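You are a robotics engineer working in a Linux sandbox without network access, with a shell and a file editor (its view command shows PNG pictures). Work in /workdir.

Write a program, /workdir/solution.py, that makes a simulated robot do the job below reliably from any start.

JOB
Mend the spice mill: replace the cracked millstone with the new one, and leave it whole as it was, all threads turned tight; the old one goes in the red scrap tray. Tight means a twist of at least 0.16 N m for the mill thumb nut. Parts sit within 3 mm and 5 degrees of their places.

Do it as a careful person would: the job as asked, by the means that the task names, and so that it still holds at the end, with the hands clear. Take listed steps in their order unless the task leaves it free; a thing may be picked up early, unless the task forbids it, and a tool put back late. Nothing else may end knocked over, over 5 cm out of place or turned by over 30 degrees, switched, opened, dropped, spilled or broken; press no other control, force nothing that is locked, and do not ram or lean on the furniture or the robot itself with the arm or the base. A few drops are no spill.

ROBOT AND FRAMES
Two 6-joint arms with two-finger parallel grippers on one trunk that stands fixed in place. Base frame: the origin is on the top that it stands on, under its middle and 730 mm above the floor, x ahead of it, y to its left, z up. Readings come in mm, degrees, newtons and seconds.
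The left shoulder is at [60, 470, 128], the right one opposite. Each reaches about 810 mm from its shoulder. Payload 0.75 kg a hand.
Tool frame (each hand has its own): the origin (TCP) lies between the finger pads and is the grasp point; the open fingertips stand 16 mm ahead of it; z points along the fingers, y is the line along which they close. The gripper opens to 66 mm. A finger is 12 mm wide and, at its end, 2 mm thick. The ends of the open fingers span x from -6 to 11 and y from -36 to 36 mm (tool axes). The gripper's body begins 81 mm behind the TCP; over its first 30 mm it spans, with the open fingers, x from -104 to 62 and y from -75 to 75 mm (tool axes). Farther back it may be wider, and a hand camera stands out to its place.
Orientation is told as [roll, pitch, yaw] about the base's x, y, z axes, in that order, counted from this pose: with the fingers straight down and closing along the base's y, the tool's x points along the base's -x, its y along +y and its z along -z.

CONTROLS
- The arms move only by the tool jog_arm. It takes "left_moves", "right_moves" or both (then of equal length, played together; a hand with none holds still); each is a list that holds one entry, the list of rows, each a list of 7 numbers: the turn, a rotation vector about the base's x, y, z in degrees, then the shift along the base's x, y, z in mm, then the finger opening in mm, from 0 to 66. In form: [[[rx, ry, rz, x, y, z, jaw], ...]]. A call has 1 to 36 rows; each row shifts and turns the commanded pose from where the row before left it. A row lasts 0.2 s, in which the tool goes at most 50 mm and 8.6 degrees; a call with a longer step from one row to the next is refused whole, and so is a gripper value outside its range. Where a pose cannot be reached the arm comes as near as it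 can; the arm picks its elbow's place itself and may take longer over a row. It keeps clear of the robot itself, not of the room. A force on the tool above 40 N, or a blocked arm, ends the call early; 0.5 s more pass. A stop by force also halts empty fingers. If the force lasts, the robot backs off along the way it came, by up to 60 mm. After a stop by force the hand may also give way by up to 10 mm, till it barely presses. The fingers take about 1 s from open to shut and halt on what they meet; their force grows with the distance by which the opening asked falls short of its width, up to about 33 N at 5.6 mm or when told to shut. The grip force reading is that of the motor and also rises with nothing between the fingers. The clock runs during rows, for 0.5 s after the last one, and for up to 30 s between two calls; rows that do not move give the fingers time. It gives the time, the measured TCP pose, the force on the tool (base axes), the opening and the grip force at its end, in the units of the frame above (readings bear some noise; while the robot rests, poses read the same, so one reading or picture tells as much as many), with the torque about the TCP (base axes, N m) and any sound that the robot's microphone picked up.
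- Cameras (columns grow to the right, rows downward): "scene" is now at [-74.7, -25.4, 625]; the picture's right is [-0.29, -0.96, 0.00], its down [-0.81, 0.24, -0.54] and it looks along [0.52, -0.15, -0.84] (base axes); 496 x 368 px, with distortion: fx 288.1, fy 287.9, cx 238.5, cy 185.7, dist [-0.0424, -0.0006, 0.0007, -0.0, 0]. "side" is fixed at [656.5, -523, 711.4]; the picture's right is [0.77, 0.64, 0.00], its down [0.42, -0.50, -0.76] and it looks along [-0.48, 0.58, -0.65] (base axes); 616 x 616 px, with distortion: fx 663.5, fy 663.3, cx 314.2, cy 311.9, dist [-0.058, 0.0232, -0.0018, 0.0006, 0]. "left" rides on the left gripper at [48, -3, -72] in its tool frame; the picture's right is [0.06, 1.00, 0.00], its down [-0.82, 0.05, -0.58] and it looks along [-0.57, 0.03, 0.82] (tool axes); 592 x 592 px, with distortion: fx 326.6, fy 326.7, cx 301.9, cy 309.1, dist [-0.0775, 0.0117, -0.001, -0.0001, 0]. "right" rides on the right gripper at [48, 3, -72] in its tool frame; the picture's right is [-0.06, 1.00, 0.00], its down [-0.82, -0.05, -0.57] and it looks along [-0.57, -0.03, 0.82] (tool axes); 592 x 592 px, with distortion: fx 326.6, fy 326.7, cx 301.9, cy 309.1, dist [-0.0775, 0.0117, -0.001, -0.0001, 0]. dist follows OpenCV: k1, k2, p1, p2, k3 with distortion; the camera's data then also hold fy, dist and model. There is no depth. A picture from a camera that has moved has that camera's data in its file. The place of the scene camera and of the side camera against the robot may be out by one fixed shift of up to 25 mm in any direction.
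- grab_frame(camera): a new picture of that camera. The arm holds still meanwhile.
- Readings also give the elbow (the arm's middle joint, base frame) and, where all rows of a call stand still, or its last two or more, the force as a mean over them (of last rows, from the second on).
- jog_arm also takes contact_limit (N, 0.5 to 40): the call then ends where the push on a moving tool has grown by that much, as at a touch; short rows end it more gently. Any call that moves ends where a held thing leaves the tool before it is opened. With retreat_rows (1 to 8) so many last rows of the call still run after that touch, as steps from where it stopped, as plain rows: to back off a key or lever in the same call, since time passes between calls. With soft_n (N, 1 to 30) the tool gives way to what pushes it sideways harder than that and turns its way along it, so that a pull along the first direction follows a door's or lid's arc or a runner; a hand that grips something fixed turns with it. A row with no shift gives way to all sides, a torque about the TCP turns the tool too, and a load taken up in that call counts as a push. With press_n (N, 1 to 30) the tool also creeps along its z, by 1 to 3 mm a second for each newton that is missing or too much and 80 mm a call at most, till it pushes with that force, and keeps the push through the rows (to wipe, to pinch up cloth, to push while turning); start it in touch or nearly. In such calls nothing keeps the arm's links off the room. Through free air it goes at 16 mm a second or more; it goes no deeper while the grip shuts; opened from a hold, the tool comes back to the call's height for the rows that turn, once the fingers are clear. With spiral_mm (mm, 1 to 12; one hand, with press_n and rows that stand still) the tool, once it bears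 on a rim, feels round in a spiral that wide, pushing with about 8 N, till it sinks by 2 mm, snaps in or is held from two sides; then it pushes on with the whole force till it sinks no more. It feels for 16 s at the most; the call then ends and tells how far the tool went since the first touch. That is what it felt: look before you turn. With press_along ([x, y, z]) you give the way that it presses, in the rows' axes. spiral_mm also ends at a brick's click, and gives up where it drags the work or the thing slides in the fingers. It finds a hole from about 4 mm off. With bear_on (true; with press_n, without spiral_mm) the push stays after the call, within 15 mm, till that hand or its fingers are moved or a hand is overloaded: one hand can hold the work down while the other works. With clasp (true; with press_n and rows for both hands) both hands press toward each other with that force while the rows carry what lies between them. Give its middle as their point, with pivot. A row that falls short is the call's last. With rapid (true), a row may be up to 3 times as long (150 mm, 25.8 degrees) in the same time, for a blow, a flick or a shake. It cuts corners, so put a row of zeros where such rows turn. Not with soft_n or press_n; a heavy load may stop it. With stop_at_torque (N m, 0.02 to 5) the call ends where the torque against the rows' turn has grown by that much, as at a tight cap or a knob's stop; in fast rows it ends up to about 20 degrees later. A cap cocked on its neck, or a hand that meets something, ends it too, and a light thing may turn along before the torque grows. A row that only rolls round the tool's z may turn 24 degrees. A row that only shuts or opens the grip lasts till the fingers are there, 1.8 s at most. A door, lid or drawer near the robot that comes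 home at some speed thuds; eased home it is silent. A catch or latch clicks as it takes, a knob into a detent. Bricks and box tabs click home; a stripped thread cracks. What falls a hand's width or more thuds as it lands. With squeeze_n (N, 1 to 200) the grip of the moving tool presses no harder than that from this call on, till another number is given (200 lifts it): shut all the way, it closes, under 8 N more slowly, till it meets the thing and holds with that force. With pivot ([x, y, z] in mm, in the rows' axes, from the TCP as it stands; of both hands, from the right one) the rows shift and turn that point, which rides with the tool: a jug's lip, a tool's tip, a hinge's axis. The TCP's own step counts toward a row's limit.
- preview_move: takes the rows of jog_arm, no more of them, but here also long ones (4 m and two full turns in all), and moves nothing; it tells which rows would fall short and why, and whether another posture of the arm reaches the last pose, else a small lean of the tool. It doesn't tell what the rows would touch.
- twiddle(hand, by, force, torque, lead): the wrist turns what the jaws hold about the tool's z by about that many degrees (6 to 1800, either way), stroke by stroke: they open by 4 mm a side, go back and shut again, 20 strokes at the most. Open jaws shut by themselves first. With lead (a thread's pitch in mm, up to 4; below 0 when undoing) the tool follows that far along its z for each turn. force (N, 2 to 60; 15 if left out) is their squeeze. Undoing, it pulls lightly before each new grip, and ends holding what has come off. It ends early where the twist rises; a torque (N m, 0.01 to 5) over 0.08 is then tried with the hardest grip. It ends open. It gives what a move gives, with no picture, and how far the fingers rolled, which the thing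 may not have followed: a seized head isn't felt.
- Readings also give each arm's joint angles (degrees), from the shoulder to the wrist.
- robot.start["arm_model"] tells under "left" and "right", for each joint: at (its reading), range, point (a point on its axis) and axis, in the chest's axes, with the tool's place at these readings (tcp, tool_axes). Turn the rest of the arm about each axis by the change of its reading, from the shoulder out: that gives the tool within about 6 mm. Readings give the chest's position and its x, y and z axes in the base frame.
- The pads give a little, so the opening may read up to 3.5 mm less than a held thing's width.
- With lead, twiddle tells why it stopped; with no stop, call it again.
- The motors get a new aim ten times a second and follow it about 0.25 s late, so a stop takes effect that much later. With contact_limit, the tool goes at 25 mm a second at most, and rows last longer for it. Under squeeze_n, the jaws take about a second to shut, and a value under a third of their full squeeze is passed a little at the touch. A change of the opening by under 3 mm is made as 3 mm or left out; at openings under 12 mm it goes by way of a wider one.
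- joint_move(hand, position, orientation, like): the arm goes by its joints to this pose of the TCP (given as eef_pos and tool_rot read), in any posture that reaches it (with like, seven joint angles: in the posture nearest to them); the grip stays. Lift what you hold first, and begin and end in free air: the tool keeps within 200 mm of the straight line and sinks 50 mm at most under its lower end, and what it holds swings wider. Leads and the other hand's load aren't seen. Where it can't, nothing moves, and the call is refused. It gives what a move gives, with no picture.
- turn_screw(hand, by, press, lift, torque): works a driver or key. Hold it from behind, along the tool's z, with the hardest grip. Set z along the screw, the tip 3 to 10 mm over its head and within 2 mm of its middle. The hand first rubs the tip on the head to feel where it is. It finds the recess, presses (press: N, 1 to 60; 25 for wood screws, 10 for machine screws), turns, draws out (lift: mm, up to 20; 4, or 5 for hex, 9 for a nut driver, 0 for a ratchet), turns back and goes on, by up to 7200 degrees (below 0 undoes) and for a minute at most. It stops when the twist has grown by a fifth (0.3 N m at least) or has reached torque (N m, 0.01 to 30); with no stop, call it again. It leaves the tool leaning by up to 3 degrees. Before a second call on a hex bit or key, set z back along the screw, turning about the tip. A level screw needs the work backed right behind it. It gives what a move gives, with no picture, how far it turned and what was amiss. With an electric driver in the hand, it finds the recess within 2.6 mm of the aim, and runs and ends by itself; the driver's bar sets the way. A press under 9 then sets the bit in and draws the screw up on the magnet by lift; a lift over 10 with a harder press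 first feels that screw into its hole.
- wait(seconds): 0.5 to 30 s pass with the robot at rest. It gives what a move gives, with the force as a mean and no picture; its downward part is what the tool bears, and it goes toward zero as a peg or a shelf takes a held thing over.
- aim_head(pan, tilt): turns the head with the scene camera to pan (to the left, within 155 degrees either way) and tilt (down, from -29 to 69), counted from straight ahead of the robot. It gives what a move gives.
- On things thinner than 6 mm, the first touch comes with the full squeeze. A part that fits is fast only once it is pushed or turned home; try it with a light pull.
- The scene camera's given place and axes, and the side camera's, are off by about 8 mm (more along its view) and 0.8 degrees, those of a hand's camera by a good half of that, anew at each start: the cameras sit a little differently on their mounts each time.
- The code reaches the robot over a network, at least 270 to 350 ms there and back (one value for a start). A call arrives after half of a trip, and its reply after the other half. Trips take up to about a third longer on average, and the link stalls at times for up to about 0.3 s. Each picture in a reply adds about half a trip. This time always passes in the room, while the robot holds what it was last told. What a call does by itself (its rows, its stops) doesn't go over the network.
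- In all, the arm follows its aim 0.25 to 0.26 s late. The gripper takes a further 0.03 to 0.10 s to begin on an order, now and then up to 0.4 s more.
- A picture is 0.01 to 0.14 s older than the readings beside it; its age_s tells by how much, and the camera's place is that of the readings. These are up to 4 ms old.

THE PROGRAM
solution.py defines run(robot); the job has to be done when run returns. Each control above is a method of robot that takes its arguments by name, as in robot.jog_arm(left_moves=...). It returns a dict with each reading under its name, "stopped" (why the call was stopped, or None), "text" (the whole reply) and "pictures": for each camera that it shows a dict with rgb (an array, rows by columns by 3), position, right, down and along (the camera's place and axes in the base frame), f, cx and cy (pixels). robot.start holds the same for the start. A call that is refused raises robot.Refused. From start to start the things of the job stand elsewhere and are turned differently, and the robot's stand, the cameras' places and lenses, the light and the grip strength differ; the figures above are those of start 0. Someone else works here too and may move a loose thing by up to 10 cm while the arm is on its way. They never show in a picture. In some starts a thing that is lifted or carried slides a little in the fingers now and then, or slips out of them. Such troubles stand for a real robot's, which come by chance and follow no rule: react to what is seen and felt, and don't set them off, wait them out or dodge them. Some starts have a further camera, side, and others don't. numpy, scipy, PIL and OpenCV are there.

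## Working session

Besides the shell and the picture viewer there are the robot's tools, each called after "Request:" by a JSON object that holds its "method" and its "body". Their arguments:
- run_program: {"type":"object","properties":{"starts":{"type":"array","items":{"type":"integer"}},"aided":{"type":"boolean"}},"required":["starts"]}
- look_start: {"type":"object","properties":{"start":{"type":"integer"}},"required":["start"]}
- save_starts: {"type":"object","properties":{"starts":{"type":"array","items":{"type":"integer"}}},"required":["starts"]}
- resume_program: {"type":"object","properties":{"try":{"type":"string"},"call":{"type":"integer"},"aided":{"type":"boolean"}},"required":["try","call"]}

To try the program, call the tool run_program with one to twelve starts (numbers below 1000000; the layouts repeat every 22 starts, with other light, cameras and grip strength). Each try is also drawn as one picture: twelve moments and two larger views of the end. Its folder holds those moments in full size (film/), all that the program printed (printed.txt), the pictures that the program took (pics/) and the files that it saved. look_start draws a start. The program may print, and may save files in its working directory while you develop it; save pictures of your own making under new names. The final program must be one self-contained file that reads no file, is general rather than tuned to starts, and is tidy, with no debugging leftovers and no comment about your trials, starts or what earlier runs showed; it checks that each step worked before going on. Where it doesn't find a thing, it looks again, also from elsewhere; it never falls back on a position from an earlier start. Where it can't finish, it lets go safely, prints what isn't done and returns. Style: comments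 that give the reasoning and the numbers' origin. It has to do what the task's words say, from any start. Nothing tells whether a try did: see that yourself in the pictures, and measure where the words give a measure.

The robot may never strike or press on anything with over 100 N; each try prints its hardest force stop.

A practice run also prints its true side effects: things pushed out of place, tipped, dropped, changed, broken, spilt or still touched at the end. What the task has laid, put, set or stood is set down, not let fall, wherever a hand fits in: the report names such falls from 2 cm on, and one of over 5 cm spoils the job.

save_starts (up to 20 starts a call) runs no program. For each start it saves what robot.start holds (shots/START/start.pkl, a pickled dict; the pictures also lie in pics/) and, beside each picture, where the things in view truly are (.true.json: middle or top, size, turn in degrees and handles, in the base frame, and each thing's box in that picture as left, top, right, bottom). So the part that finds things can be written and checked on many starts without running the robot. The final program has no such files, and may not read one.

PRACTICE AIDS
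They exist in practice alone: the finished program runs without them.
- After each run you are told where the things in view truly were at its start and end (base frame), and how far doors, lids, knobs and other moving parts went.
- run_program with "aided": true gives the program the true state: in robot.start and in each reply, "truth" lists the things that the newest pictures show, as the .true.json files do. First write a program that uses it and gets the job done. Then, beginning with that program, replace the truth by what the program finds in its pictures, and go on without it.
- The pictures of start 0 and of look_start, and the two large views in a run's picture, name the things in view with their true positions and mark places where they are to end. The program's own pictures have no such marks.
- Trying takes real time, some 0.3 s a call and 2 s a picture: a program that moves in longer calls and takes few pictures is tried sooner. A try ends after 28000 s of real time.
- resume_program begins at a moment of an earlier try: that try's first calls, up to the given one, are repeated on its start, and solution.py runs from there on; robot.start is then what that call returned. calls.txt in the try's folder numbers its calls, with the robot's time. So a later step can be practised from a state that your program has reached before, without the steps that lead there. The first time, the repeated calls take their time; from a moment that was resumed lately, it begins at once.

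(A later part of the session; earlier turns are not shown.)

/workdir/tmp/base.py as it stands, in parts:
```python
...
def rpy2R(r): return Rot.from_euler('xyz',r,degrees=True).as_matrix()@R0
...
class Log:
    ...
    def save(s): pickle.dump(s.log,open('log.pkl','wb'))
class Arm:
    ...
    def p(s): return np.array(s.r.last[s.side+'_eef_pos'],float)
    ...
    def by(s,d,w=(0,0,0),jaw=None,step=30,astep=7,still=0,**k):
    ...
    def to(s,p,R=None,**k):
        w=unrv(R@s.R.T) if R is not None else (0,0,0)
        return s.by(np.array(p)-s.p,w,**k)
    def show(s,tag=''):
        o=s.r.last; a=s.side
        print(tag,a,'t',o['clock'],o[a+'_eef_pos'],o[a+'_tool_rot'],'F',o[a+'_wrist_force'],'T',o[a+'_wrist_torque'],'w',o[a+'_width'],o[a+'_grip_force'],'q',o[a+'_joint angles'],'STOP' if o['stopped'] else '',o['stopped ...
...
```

View /workdir/tmp/m1.png

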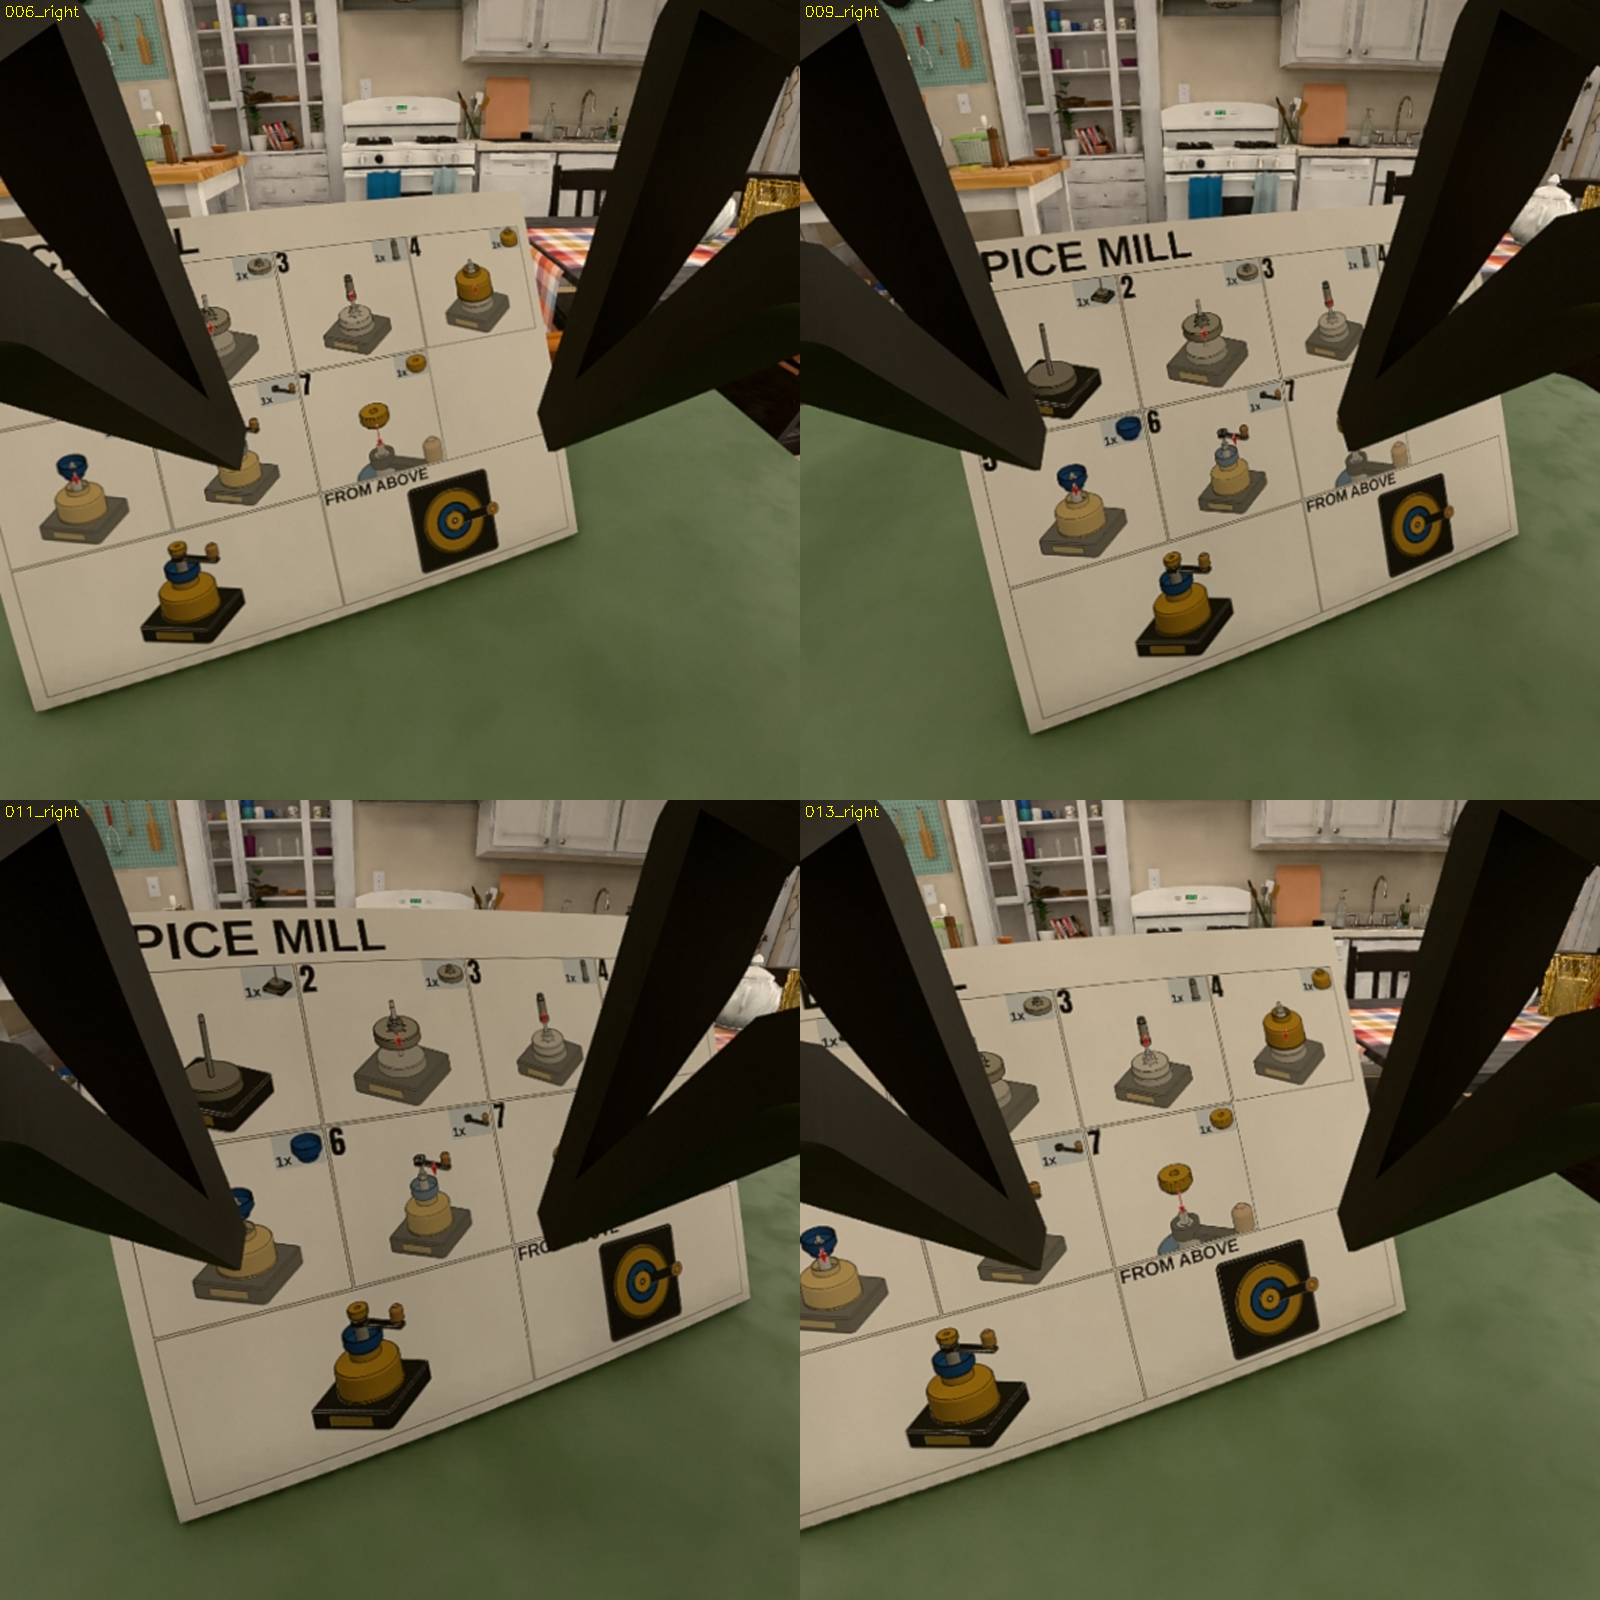

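View /workdir/tmp/m2.png

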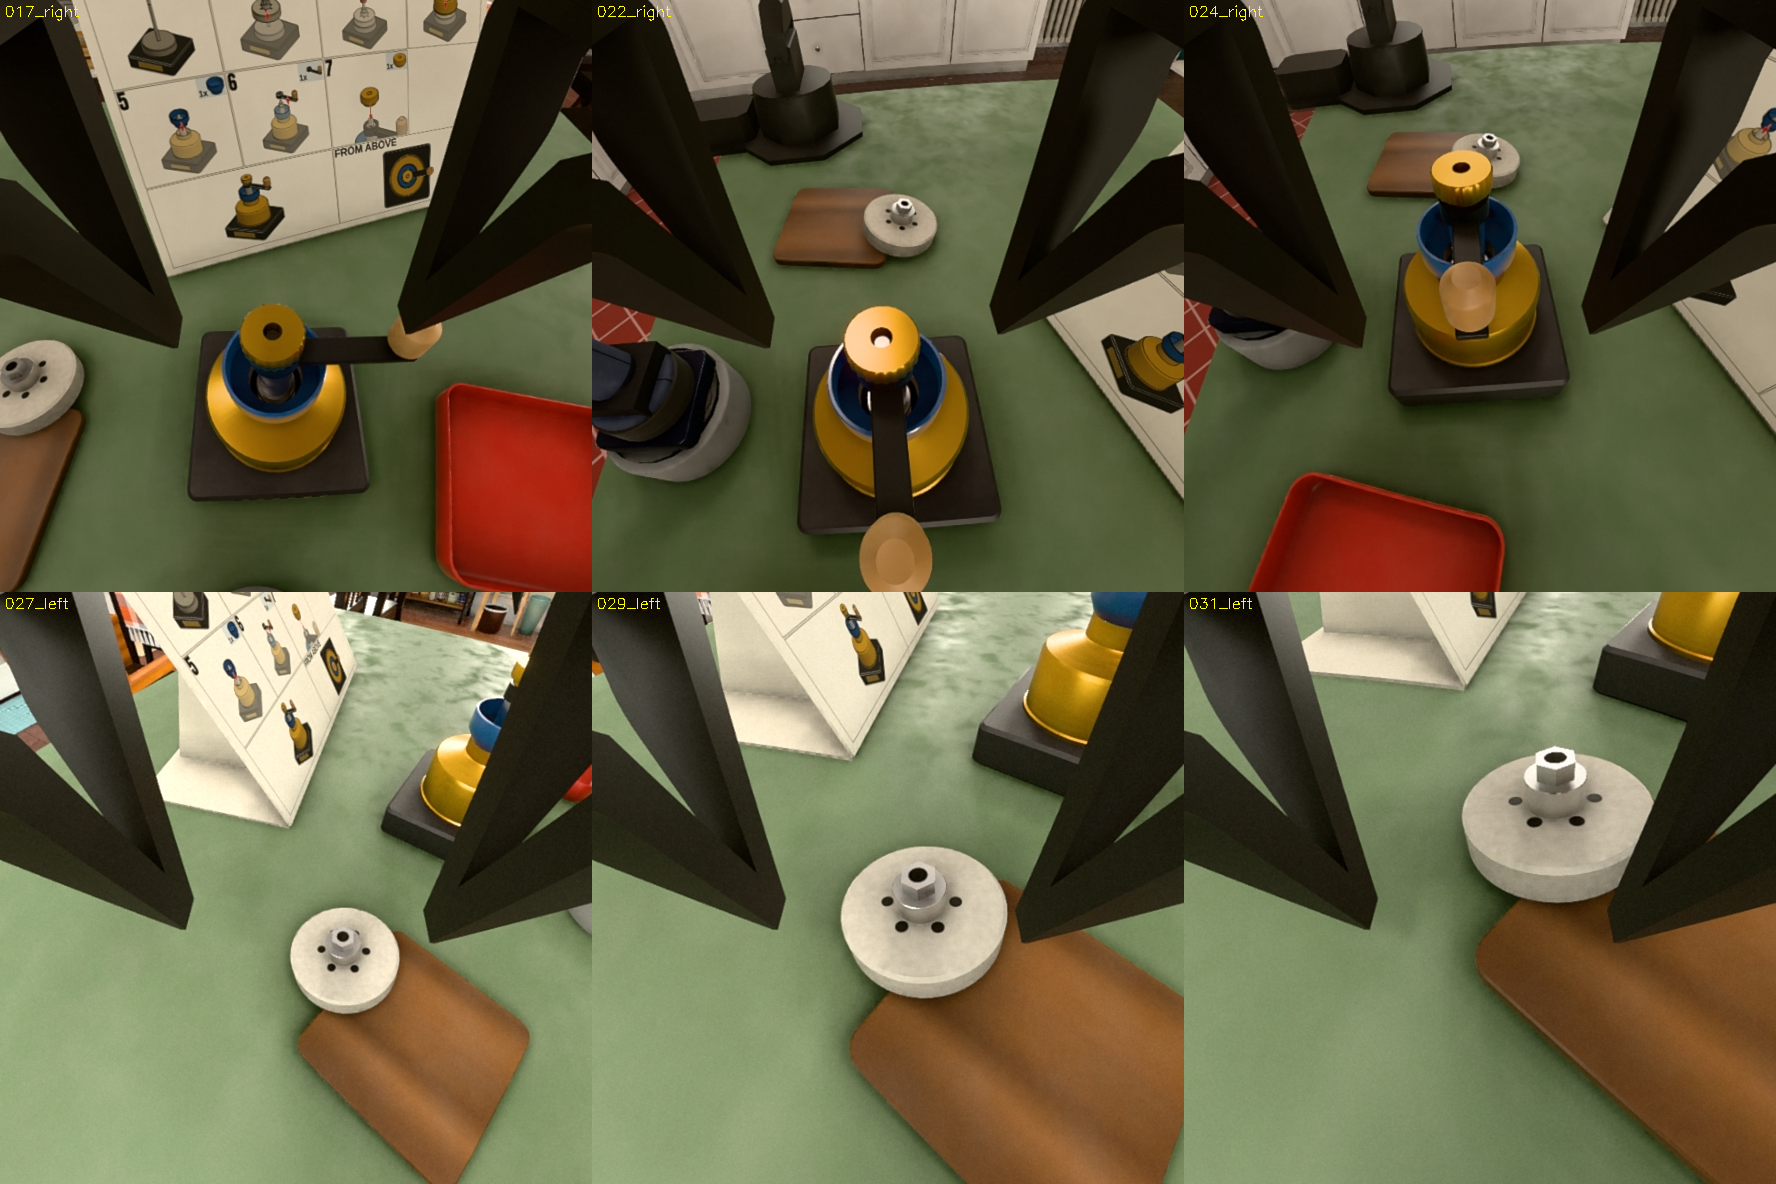

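```bash
cd /workdir; cat > tmp/e2.py <<'E'
def run(robot):
    r=Log(robot)
    try:
        L=Arm(r,'left'); A=Arm(r,'right')
        m=np.array([171,-23,0.])
        # side views with the left hand
        L.to([300,350,300]); L.to([200,230,260],rpy2R([0,0,-90])); L.show()
        for z,back,pitch in ((200,90,-20),(150,80,-45),(110,100,-45),(70,110,-45)):
            L.to(m+[0,back,z],rpy2R([0,pitch,-90])); L.show()
            r.grab_frame(camera='left')
        L.to([200,230,260],rpy2R([0,0,-90]))
        L.to([300,400,300],rpy2R([0,0,-20]))
        # command following, right hand
        A.to([230,-130,280],rpy2R([0,0,0])); 
        A.to(m+[0,0,225],rpy2R([0,0,30])); A.show('start')
        r.grab_frame(camera='right')
        p0=A.p.copy(); c=np.zeros(3)
        for ax in range(3):
            for d in [2]*5+[-2]*10+[2]*5:
                v=np.zeros(3); v[ax]=d; c+=v
                o=A.by(v); print(c,np.round(A.p-p0,1),o['right_tool_rot'],o['right_wrist_force'],o['right_joint angles'])
                if abs(c[ax]) in (0,10): r.grab_frame(camera='right')
        for k in range(3):
            o=A.by([0,0,0]); print('still',np.round(A.p-p0,1))
        o=r.wait(seconds=3); print('wait',np.round(A.p-p0,1),o['right_wrist_force'])
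    finally:
        r.save()
E
cat tmp/base.py tmp/e2.py > solution.py
```

```text
(no output)
```

Request:
{"method": "run_program", "body": {"starts": [10], "aided": true}}

```text
start 10: the program ran to its end; ended at 100 s after 91 calls; force stops 0; side effects: none; picture: runs/004_start10/film.png
truly, at the start (base frame, mm): spice mill base middle [171.0, -23.0, 82.0], turned -91.0 degrees; new millstone middle [201.0, 196.0, 28.0], turned -94.0 degrees; drive sleeve middle [171.0, -23.0, 118.0], turned -91.0 degrees; mill hood middle [171.0, -23.0, 68.0], turned -91.0 degrees; mill hopper middle [171.0, -23.0, 110.0], turned -91.0 degrees; mill crank middle [170.0, -56.0, 157.0], turned -91.0 degrees; mill thumb nut middle [171.0, -23.0, 161.0], turned -91.0 degrees; cracked millstone middle [171.0, -23.0, 73.0], turned -91.0 degrees; scrap top [92.0, -226.0, 4.0], turned -106.0 degrees; leaflet middle [472.0, -80.0, 133.0], turned -73.0 degrees; red scrap tray middle [92.0, -226.0, 15.0], turned -106.0 degrees
truly, at the end (base frame, mm): spice mill base middle [171.0, -23.0, 82.0], turned -91.0 degrees; new millstone middle [201.0, 196.0, 28.0], turned -94.0 degrees; drive sleeve middle [171.0, -23.0, 118.0], turned -91.0 degrees; mill hood middle [171.0, -23.0, 68.0], turned -91.0 degrees; mill hopper middle [171.0, -23.0, 110.0], turned -91.0 degrees; mill crank middle [170.0, -56.0, 157.0], turned -91.0 degrees; mill thumb nut middle [171.0, -23.0, 161.0], turned -91.0 degrees; cracked millstone middle [171.0, -23.0, 73.0], turned -91.0 degrees; scrap top [92.0, -226.0, 4.0], turned -106.0 degrees; red scrap tray middle [92.0, -226.0, 15.0], turned -106.0 degrees; leaflet middle [472.0, -80.0, 133.0], turned -73.0 degrees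; millstone board middle [123.0, 220.0, 5.0], turned -100.0 degrees
6, -0.1, 30.0] [-0.9, -4.4, -1.2] [75.6, 20.3, 0.0, 63.5, 0.4, 95.8, 45.6]
[ 0. -2.  0.] [ 0.7  0.6 -1. ] [0.6, -0.2, 30.0] [-0.1, -4.7, -2.6] [75.6, 20.5, 0.0, 63.1, 0.4, 95.9, 45.6]
[0. 0. 0.] [ 0.6  2.3 -0.7] [0.6, -0.2, 30.0] [-1.4, -4.4, -1.7] [75.7, 21.0, 0.0, 62.4, 0.4, 96.1, 45.6]
[0. 0. 2.] [0.3 2.  0.8] [0.6, -0.2, 30.0] [-2.2, -3.9, -1.9] [75.7, 21.0, 0.0, 62.0, 0.4, 96.5, 45.6]
[0. 0. 4.] [0.3 2.9 3.4] [0.6, -0.2, 30.0] [-1.1, -3.7, -1.8] [75.7, 21.2, 0.0, 61.2, 0.4, 97.1, 45.6]
[0. 0. 6.] [0.5 2.6 5.2] [0.6, -0.1, 30.0] [-0.7, -5.2, -1.8] [75.7, 21.2, 0.0, 60.8, 0.4, 97.5, 45.7]
[0. 0. 8.] [0.6 3.3 8.2] [0.6, -0.2, 30.0] [-1.3, -4.0, -2.7] [75.7, 21.5, 0.0, 59.8, 0.4, 98.2, 45.7]
[ 0.  0. 10.] [ 0.5  3.2 10. ] [0.6, -0.2, 30.0] [-0.8, -4.7, -1.7] [75.7, 21.6, 0.0, 59.3, 0.4, 98.6, 45.7]
[0. 0. 8.] [ 0.5  3.3 10. ] [0.6, -0.2, 30.0] [0.5, -0.9, 1.4] [75.7, 21.6, 0.0, 59.3, 0.3, 98.6, 45.7]
[0. 0. 6.] [0.7 4.6 7.6] [0.8, -0.3, 30.0] [-0.3, 1.5, 2.4] [75.7, 21.6, 0.0, 59.7, 0.3, 97.9, 45.7]
[0. 0. 4.] [0.7 4.4 5.5] [0.7, -0.2, 30.0] [0.4, 1.1, 1.7] [75.7, 21.6, 0.0, 60.2, 0.3, 97.6, 45.7]
[0. 0. 2.] [0.8 4.6 3.3] [0.6, -0.2, 30.0] [-0.4, 0.9, 1.3] [75.7, 21.6, 0.0, 60.5, 0.3, 97.3, 45.7]
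[0. 0. 0.] [1.  4.4 1.1] [0.6, -0.1, 30.0] [0.4, 1.4, 1.9] [75.7, 21.6, 0.0, 61.0, 0.3, 96.9, 45.7]
[ 0.  0. -2.] [ 1.   4.9 -2.2] [0.5, -0.1, 30.0] [0.8, 1.4, 1.9] [75.7, 21.6, 0.0, 61.6, 0.3, 96.4, 45.7]
[ 0.  0. -4.] [ 0.7  5.  -4.3] [0.5, -0.1, 30.0] [0.1, 2.0, 2.1] [75.7, 21.6, 0.0, 62.0, 0.3, 96.0, 45.7]
[ 0.  0. -6.] [ 0.8  5.2 -6.6] [0.5, -0.1, 30.0] [1.2, 3.0, 0.9] [75.7, 21.6, 0.0, 62.4, 0.3, 95.6, 45.7]
[ 0.  0. -8.] [ 0.7  4.7 -9.6] [0.3, 0.1, 30.0] [0.7, 3.6, 1.9] [75.7, 21.6, 0.0, 63.0, 0.3, 95.2, 45.7]
[  0.   0. -10.] [  0.8   5.  -10.9] [0.4, 0.1, 30.0] [0.6, 2.8, 1.4] [75.7, 21.6, 0.0, 63.3, 0.3, 94.9, 45.7]
[ 0.  0. -8.] [  0.7   4.8 -11.2] [0.4, 0.1, 30.0] [0.3, -0.1, 0.7] [75.7, 21.6, 0.0, 63.4, 0.3, 94.9, 45.7]
[ 0.  0. -6.] [  0.5   4.2 -11.2] [0.2, 0.2, 30.0] [0.4, -1.3, -1.5] [75.7, 21.6, 0.0, 63.4, 0.3, 95.0, 45.7]
[ 0.  0. -4.] [ 0.4  3.8 -8.8] [0.2, 0.2, 30.0] [-1.1, -2.9, -1.8] [75.7, 21.6, 0.0, 62.9, 0.3, 95.5, 45.7]
[ 0.  0. -2.] [ 0.1  3.5 -6.9] [0.2, 0.3, 30.0] [-0.8, -2.6, -1.5] [75.7, 21.6, 0.0, 62.5, 0.3, 96.0, 45.7]
[0. 0. 0.] [ 0.2  3.5 -5.9] [0.1, 0.3, 30.0] [0.4, -2.5, -2.7] [75.7, 21.6, 0.0, 62.4, 0.3, 96.2, 45.7]
still [ 0.2  3.6 -5.6]
still [ 0.   3.5 -5.4]
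still [ 0.   3.5 -5.2]
wait [ 0.1  3.6 -4.4] [-0.1, -1.6, -1.8]
```

```bash
cd /workdir; head -48 runs/004_start10/printed.txt | cut -c1-170; P=runs/004_start10/pics; python3 tmp/mont.py $(ls $P/*_left.png | tail -4) -c 2 -s 800 -r --crop 100 0 500 592 -o tmp/m1.png
```

```text
 left t 5.4 [197.0, 234.3, 265.6] [-0.6, -0.3, -89.7] F [0.3, 0.5, 1.2] T [0.13, 0.01, 0.0] w 66.0 0.0 q [59.4, -16.0, 0.0, 99.8, 0.6, 96.3, -30.3]  
 left t 7.6 [171.3, 72.4, 192.1] [0.1, -18.6, -90.4] F [-0.6, 3.3, -1.0] T [0.08, -0.02, 0.0] w 66.0 0.1 q [71.6, -0.7, 0.0, 99.8, 6.5, 63.4, -20.9]  
 left t 9.8 [168.6, 50.7, 147.6] [-0.3, -45.0, -90.0] F [1.9, -2.8, 0.1] T [0.04, -0.03, -0.07] w 66.0 0.0 q [68.5, -4.6, 0.0, 123.0, 40.4, 24.1, -53.5]  
 left t 11.6 [170.5, 77.7, 112.6] [-0.3, -45.4, -89.8] F [1.2, -2.7, 0.2] T [0.06, 0.02, -0.09] w 66.0 0.0 q [66.1, -5.0, 0.0, 131.7, 59.0, 19.8, -74.6]  
 left t 13.4 [171.2, 86.5, 78.1] [0.8, -46.2, -90.9] F [1.0, 0.3, 1.2] T [0.0, 0.06, -0.06] w 66.0 0.1 q [65.1, -1.3, 0.0, 136.6, 85.7, 17.6, -104.0]  
start right t 22.9 [173.1, -23.6, 222.8] [0.5, 0.1, 29.6] F [-1.2, -3.3, -1.0] T [-0.04, -0.03, -0.02] w 66.0 0.1 q [75.6, 20.6, 0.0, 62.8, 0.5, 96.3, 46.0]  
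[2. 0. 0.] [0.5 1.9 0.2] [0.7, -0.1, 30.0] [-1.8, -4.9, -2.3] [75.6, 20.9, 0.0, 62.3, 0.5, 96.3, 45.6]
[4. 0. 0.] [1.2 2.  0.2] [0.7, -0.1, 30.0] [-1.9, -5.2, -2.5] [75.5, 21.0, 0.0, 62.2, 0.5, 96.3, 45.5]
[6. 0. 0.] [3.3 2.8 0.1] [0.7, -0.1, 30.0] [-0.8, -4.7, -1.8] [75.3, 21.3, 0.0, 61.7, 0.5, 96.5, 45.3]
[8. 0. 0.] [5.1 2.8 0.1] [0.7, -0.1, 30.0] [-1.8, -5.7, -2.7] [75.1, 21.4, 0.0, 61.6, 0.4, 96.5, 45.1]
[10.  0.  0.] [ 7.1  2.9 -0.2] [0.7, -0.1, 29.9] [-1.6, -4.6, -2.9] [74.8, 21.5, 0.0, 61.4, 0.4, 96.6, 44.9]
[8. 0. 0.] [ 7.4  3.6 -0.1] [0.7, -0.1, 29.9] [-1.4, -2.8, -1.1] [74.8, 21.7, 0.0, 61.2, 0.4, 96.7, 44.9]
[6. 0. 0.] [ 5.3  3.9 -0.4] [0.7, -0.1, 30.0] [-0.5, -1.4, 0.5] [75.1, 21.7, 0.0, 61.1, 0.4, 96.7, 45.1]
[4. 0. 0.] [3.9 4.4 0. ] [0.7, -0.1, 30.0] [0.2, -0.6, -0.3] [75.3, 21.7, 0.0, 61.1, 0.4, 96.7, 45.2]
[2. 0. 0.] [ 2.6  4.7 -0.6] [0.6, -0.1, 30.0] [0.8, 2.5, 1.2] [75.4, 21.7, 0.0, 61.1, 0.4, 96.7, 45.4]
[0. 0. 0.] [ 0.9  5.1 -0.7] [0.6, -0.1, 30.0] [0.8, 1.2, -0.5] [75.6, 21.7, 0.0, 61.2, 0.4, 96.7, 45.6]
[-2.  0.  0.] [-1.7  5.  -1.9] [0.4, 0.1, 30.0] [0.4, 3.1, 1.7] [76.0, 21.7, 0.0, 61.4, 0.4, 96.7, 46.0]
[-4.  0.  0.] [-3.3  4.4 -4.3] [0.2, 0.3, 30.0] [0.9, 4.4, 1.7] [76.1, 21.7, 0.0, 61.8, 0.4, 96.6, 46.2]
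[-6.  0.  0.] [-5.8  4.5 -5.5] [0.1, 0.4, 30.0] [0.5, 5.1, 2.6] [76.4, 21.7, 0.0, 62.1, 0.4, 96.5, 46.5]
[-8.  0.  0.] [-7.3  5.  -5.4] [0.1, 0.4, 30.0] [-0.1, 3.4, 1.3] [76.6, 21.7, 0.0, 62.1, 0.4, 96.4, 46.7]
[-10.   0.   0.] [-10.4   5.5  -5.4] [0.1, 0.4, 30.1] [0.4, 1.9, 0.6] [77.0, 21.7, 0.0, 62.1, 0.4, 96.4, 47.0]
[-8.  0.  0.] [-10.1   5.4  -5.2] [0.1, 0.4, 30.0] [-0.3, 2.5, 1.2] [77.0, 21.6, 0.0, 62.2, 0.4, 96.4, 47.0]
[-6.  0.  0.] [-7.   4.6 -5.3] [0.1, 0.4, 29.9] [0.1, 2.8, 1.1] [76.6, 21.6, 0.0, 62.2, 0.4, 96.4, 46.7]
[-4.  0.  0.] [-5.4  4.4 -5.1] [0.1, 0.4, 29.9] [0.8, 2.7, 0.8] [76.4, 21.6, 0.0, 62.2, 0.4, 96.4, 46.5]
[-2.  0.  0.] [-3.4  3.9 -5.1] [0.1, 0.4, 29.9] [0.8, 0.0, -0.8] [76.1, 21.6, 0.0, 62.2, 0.4, 96.4, 46.2]
[0. 0. 0.] [-2.4  3.4 -5. ] [0.1, 0.3, 29.9] [-0.1, -0.3, -1.3] [76.0, 21.6, 0.0, 62.2, 0.4, 96.4, 46.1]
[0. 2. 0.] [-1.8  5.1 -0.8] [0.6, -0.1, 29.9] [-1.0, -5.1, -3.3] [76.0, 21.6, 0.0, 61.4, 0.4, 96.6, 46.0]
[0. 4. 0.] [-1.2  6.7  0.2] [0.6, -0.1, 29.9] [-0.6, -5.5, -2.7] [76.0, 22.0, 0.0, 60.5, 0.4, 97.0, 46.0]
[0. 6. 0.] [-0.6  8.4  0.2] [0.6, -0.1, 29.9] [-1.6, -5.1, -2.5] [76.0, 22.4, 0.0, 59.9, 0.4, 97.1, 46.0]
[0. 8. 0.] [-0.1 10.5 -0.5] [0.6, -0.1, 29.9] [-0.9, -4.8, -1.3] [76.0, 22.9, 0.0, 59.3, 0.4, 97.3, 46.0]
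[ 0. 10.  0.] [ 0.3 12.8 -0.4] [0.6, -0.1, 29.9] [-2.5, -3.7, -2.5] [76.0, 23.5, 0.0, 58.3, 0.4, 97.7, 46.0]
[0. 8. 0.] [ 0.3 12.9 -0.9] [0.6, -0.1, 29.9] [1.2, 2.9, 1.6] [76.0, 23.6, 0.0, 58.3, 0.4, 97.7, 46.0]
[0. 6. 0.] [ 0.  11.7 -3.4] [0.3, 0.2, 29.9] [0.5, 4.2, 2.5] [76.0, 23.6, 0.0, 58.8, 0.4, 97.6, 46.0]
[0. 4. 0.] [-0.4 10.4 -7. ] [-0.1, 0.6, 29.9] [1.7, 4.6, 2.9] [76.0, 23.6, 0.0, 59.5, 0.4, 97.5, 46.0]
[0. 2. 0.] [-0.3  8.6 -8. ] [-0.2, 0.7, 29.9] [2.0, 5.9, 2.1] [75.9, 23.2, 0.0, 60.3, 0.4, 97.2, 46.0]
[0. 0. 0.] [-0.8  6.5 -7.5] [-0.2, 0.6, 29.9] [0.7, 6.2, 1.2] [75.9, 22.7, 0.0, 61.0, 0.4, 96.9, 46.0]
[ 0. -2.  0.] [-0.8  4.7 -7.7] [-0.2, 0.6, 29.9] [1.2, 5.8, 1.7] [75.9, 22.2, 0.0, 61.8, 0.4, 96.6, 45.9]
[ 0. -4.  0.] [-0.7  3.  -8. ] [-0.2, 0.6, 29.9] [1.4, 6.0, 1.4] [75.8, 21.8, 0.0, 62.4, 0.4, 96.4, 45.8]
[ 0. -6.  0.] [-0.4  1.2 -7.8] [-0.1, 0.6, 30.0] [1.2, 5.3, 2.1] [75.7, 21.4, 0.0, 63.0, 0.4, 96.1, 45.8]
[ 0. -8.  0.] [-0.5 -0.9 -7.3] [-0.1, 0.6, 30.0] [1.5, 5.4, 1.4] [75.7, 20.9, 0.0, 63.7, 0.4, 95.9, 45.7]
[  0. -10.   0.] [-0.3 -3.  -8.2] [-0.2, 0.6, 30.0] [1.6, 6.4, 1.6] [75.6, 20.4, 0.0, 64.6, 0.4, 95.5, 45.6]
[ 0. -8.  0.] [-0.6 -3.6 -7.4] [-0.1, 0.6, 30.0] [0.8, 2.4, -0.7] [75.6, 20.3, 0.0, 64.7, 0.4, 95.5, 45.6]
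[ 0. -6.  0.] [-0.1 -2.6 -5.4] [0.2, 0.3, 30.0] [-1.3, -2.5, -1.5] [75.6, 20.3, 0.0, 64.3, 0.4, 95.5, 45.6]
[ 0. -4.  0.] [ 0.  -1.1 -1.3] [0.6, -0.1, 30.0] [-0.9, -4.4, -1.2] [75.6, 20.3, 0.0, 63.5, 0.4, 95.8, 45.6]
[ 0. -2.  0.] [ 0.7  0.6 -1. ] [0.6, -0.2, 30.0] [-0.1, -4.7, -2.6] [75.6, 20.5, 0.0, 63.1, 0.4, 95.9, 45.6]
[0. 0. 0.] [ 0.6  2.3 -0.7] [0.6, -0.2, 30.0] [-1.4, -4.4, -1.7] [75.7, 21.0, 0.0, 62.4, 0.4, 96.1, 45.6]
[0. 0. 2.] [0.3 2.  0.8] [0.6, -0.2, 30.0] [-2.2, -3.9, -1.9] [75.7, 21.0, 0.0, 62.0, 0.4, 96.5, 45.6]
[0. 0. 4.] [0.3 2.9 3.4] [0.6, -0.2, 30.0] [-1.1, -3.7, -1.8] [75.7, 21.2, 0.0, 61.2, 0.4, 97.1, 45.6]
```

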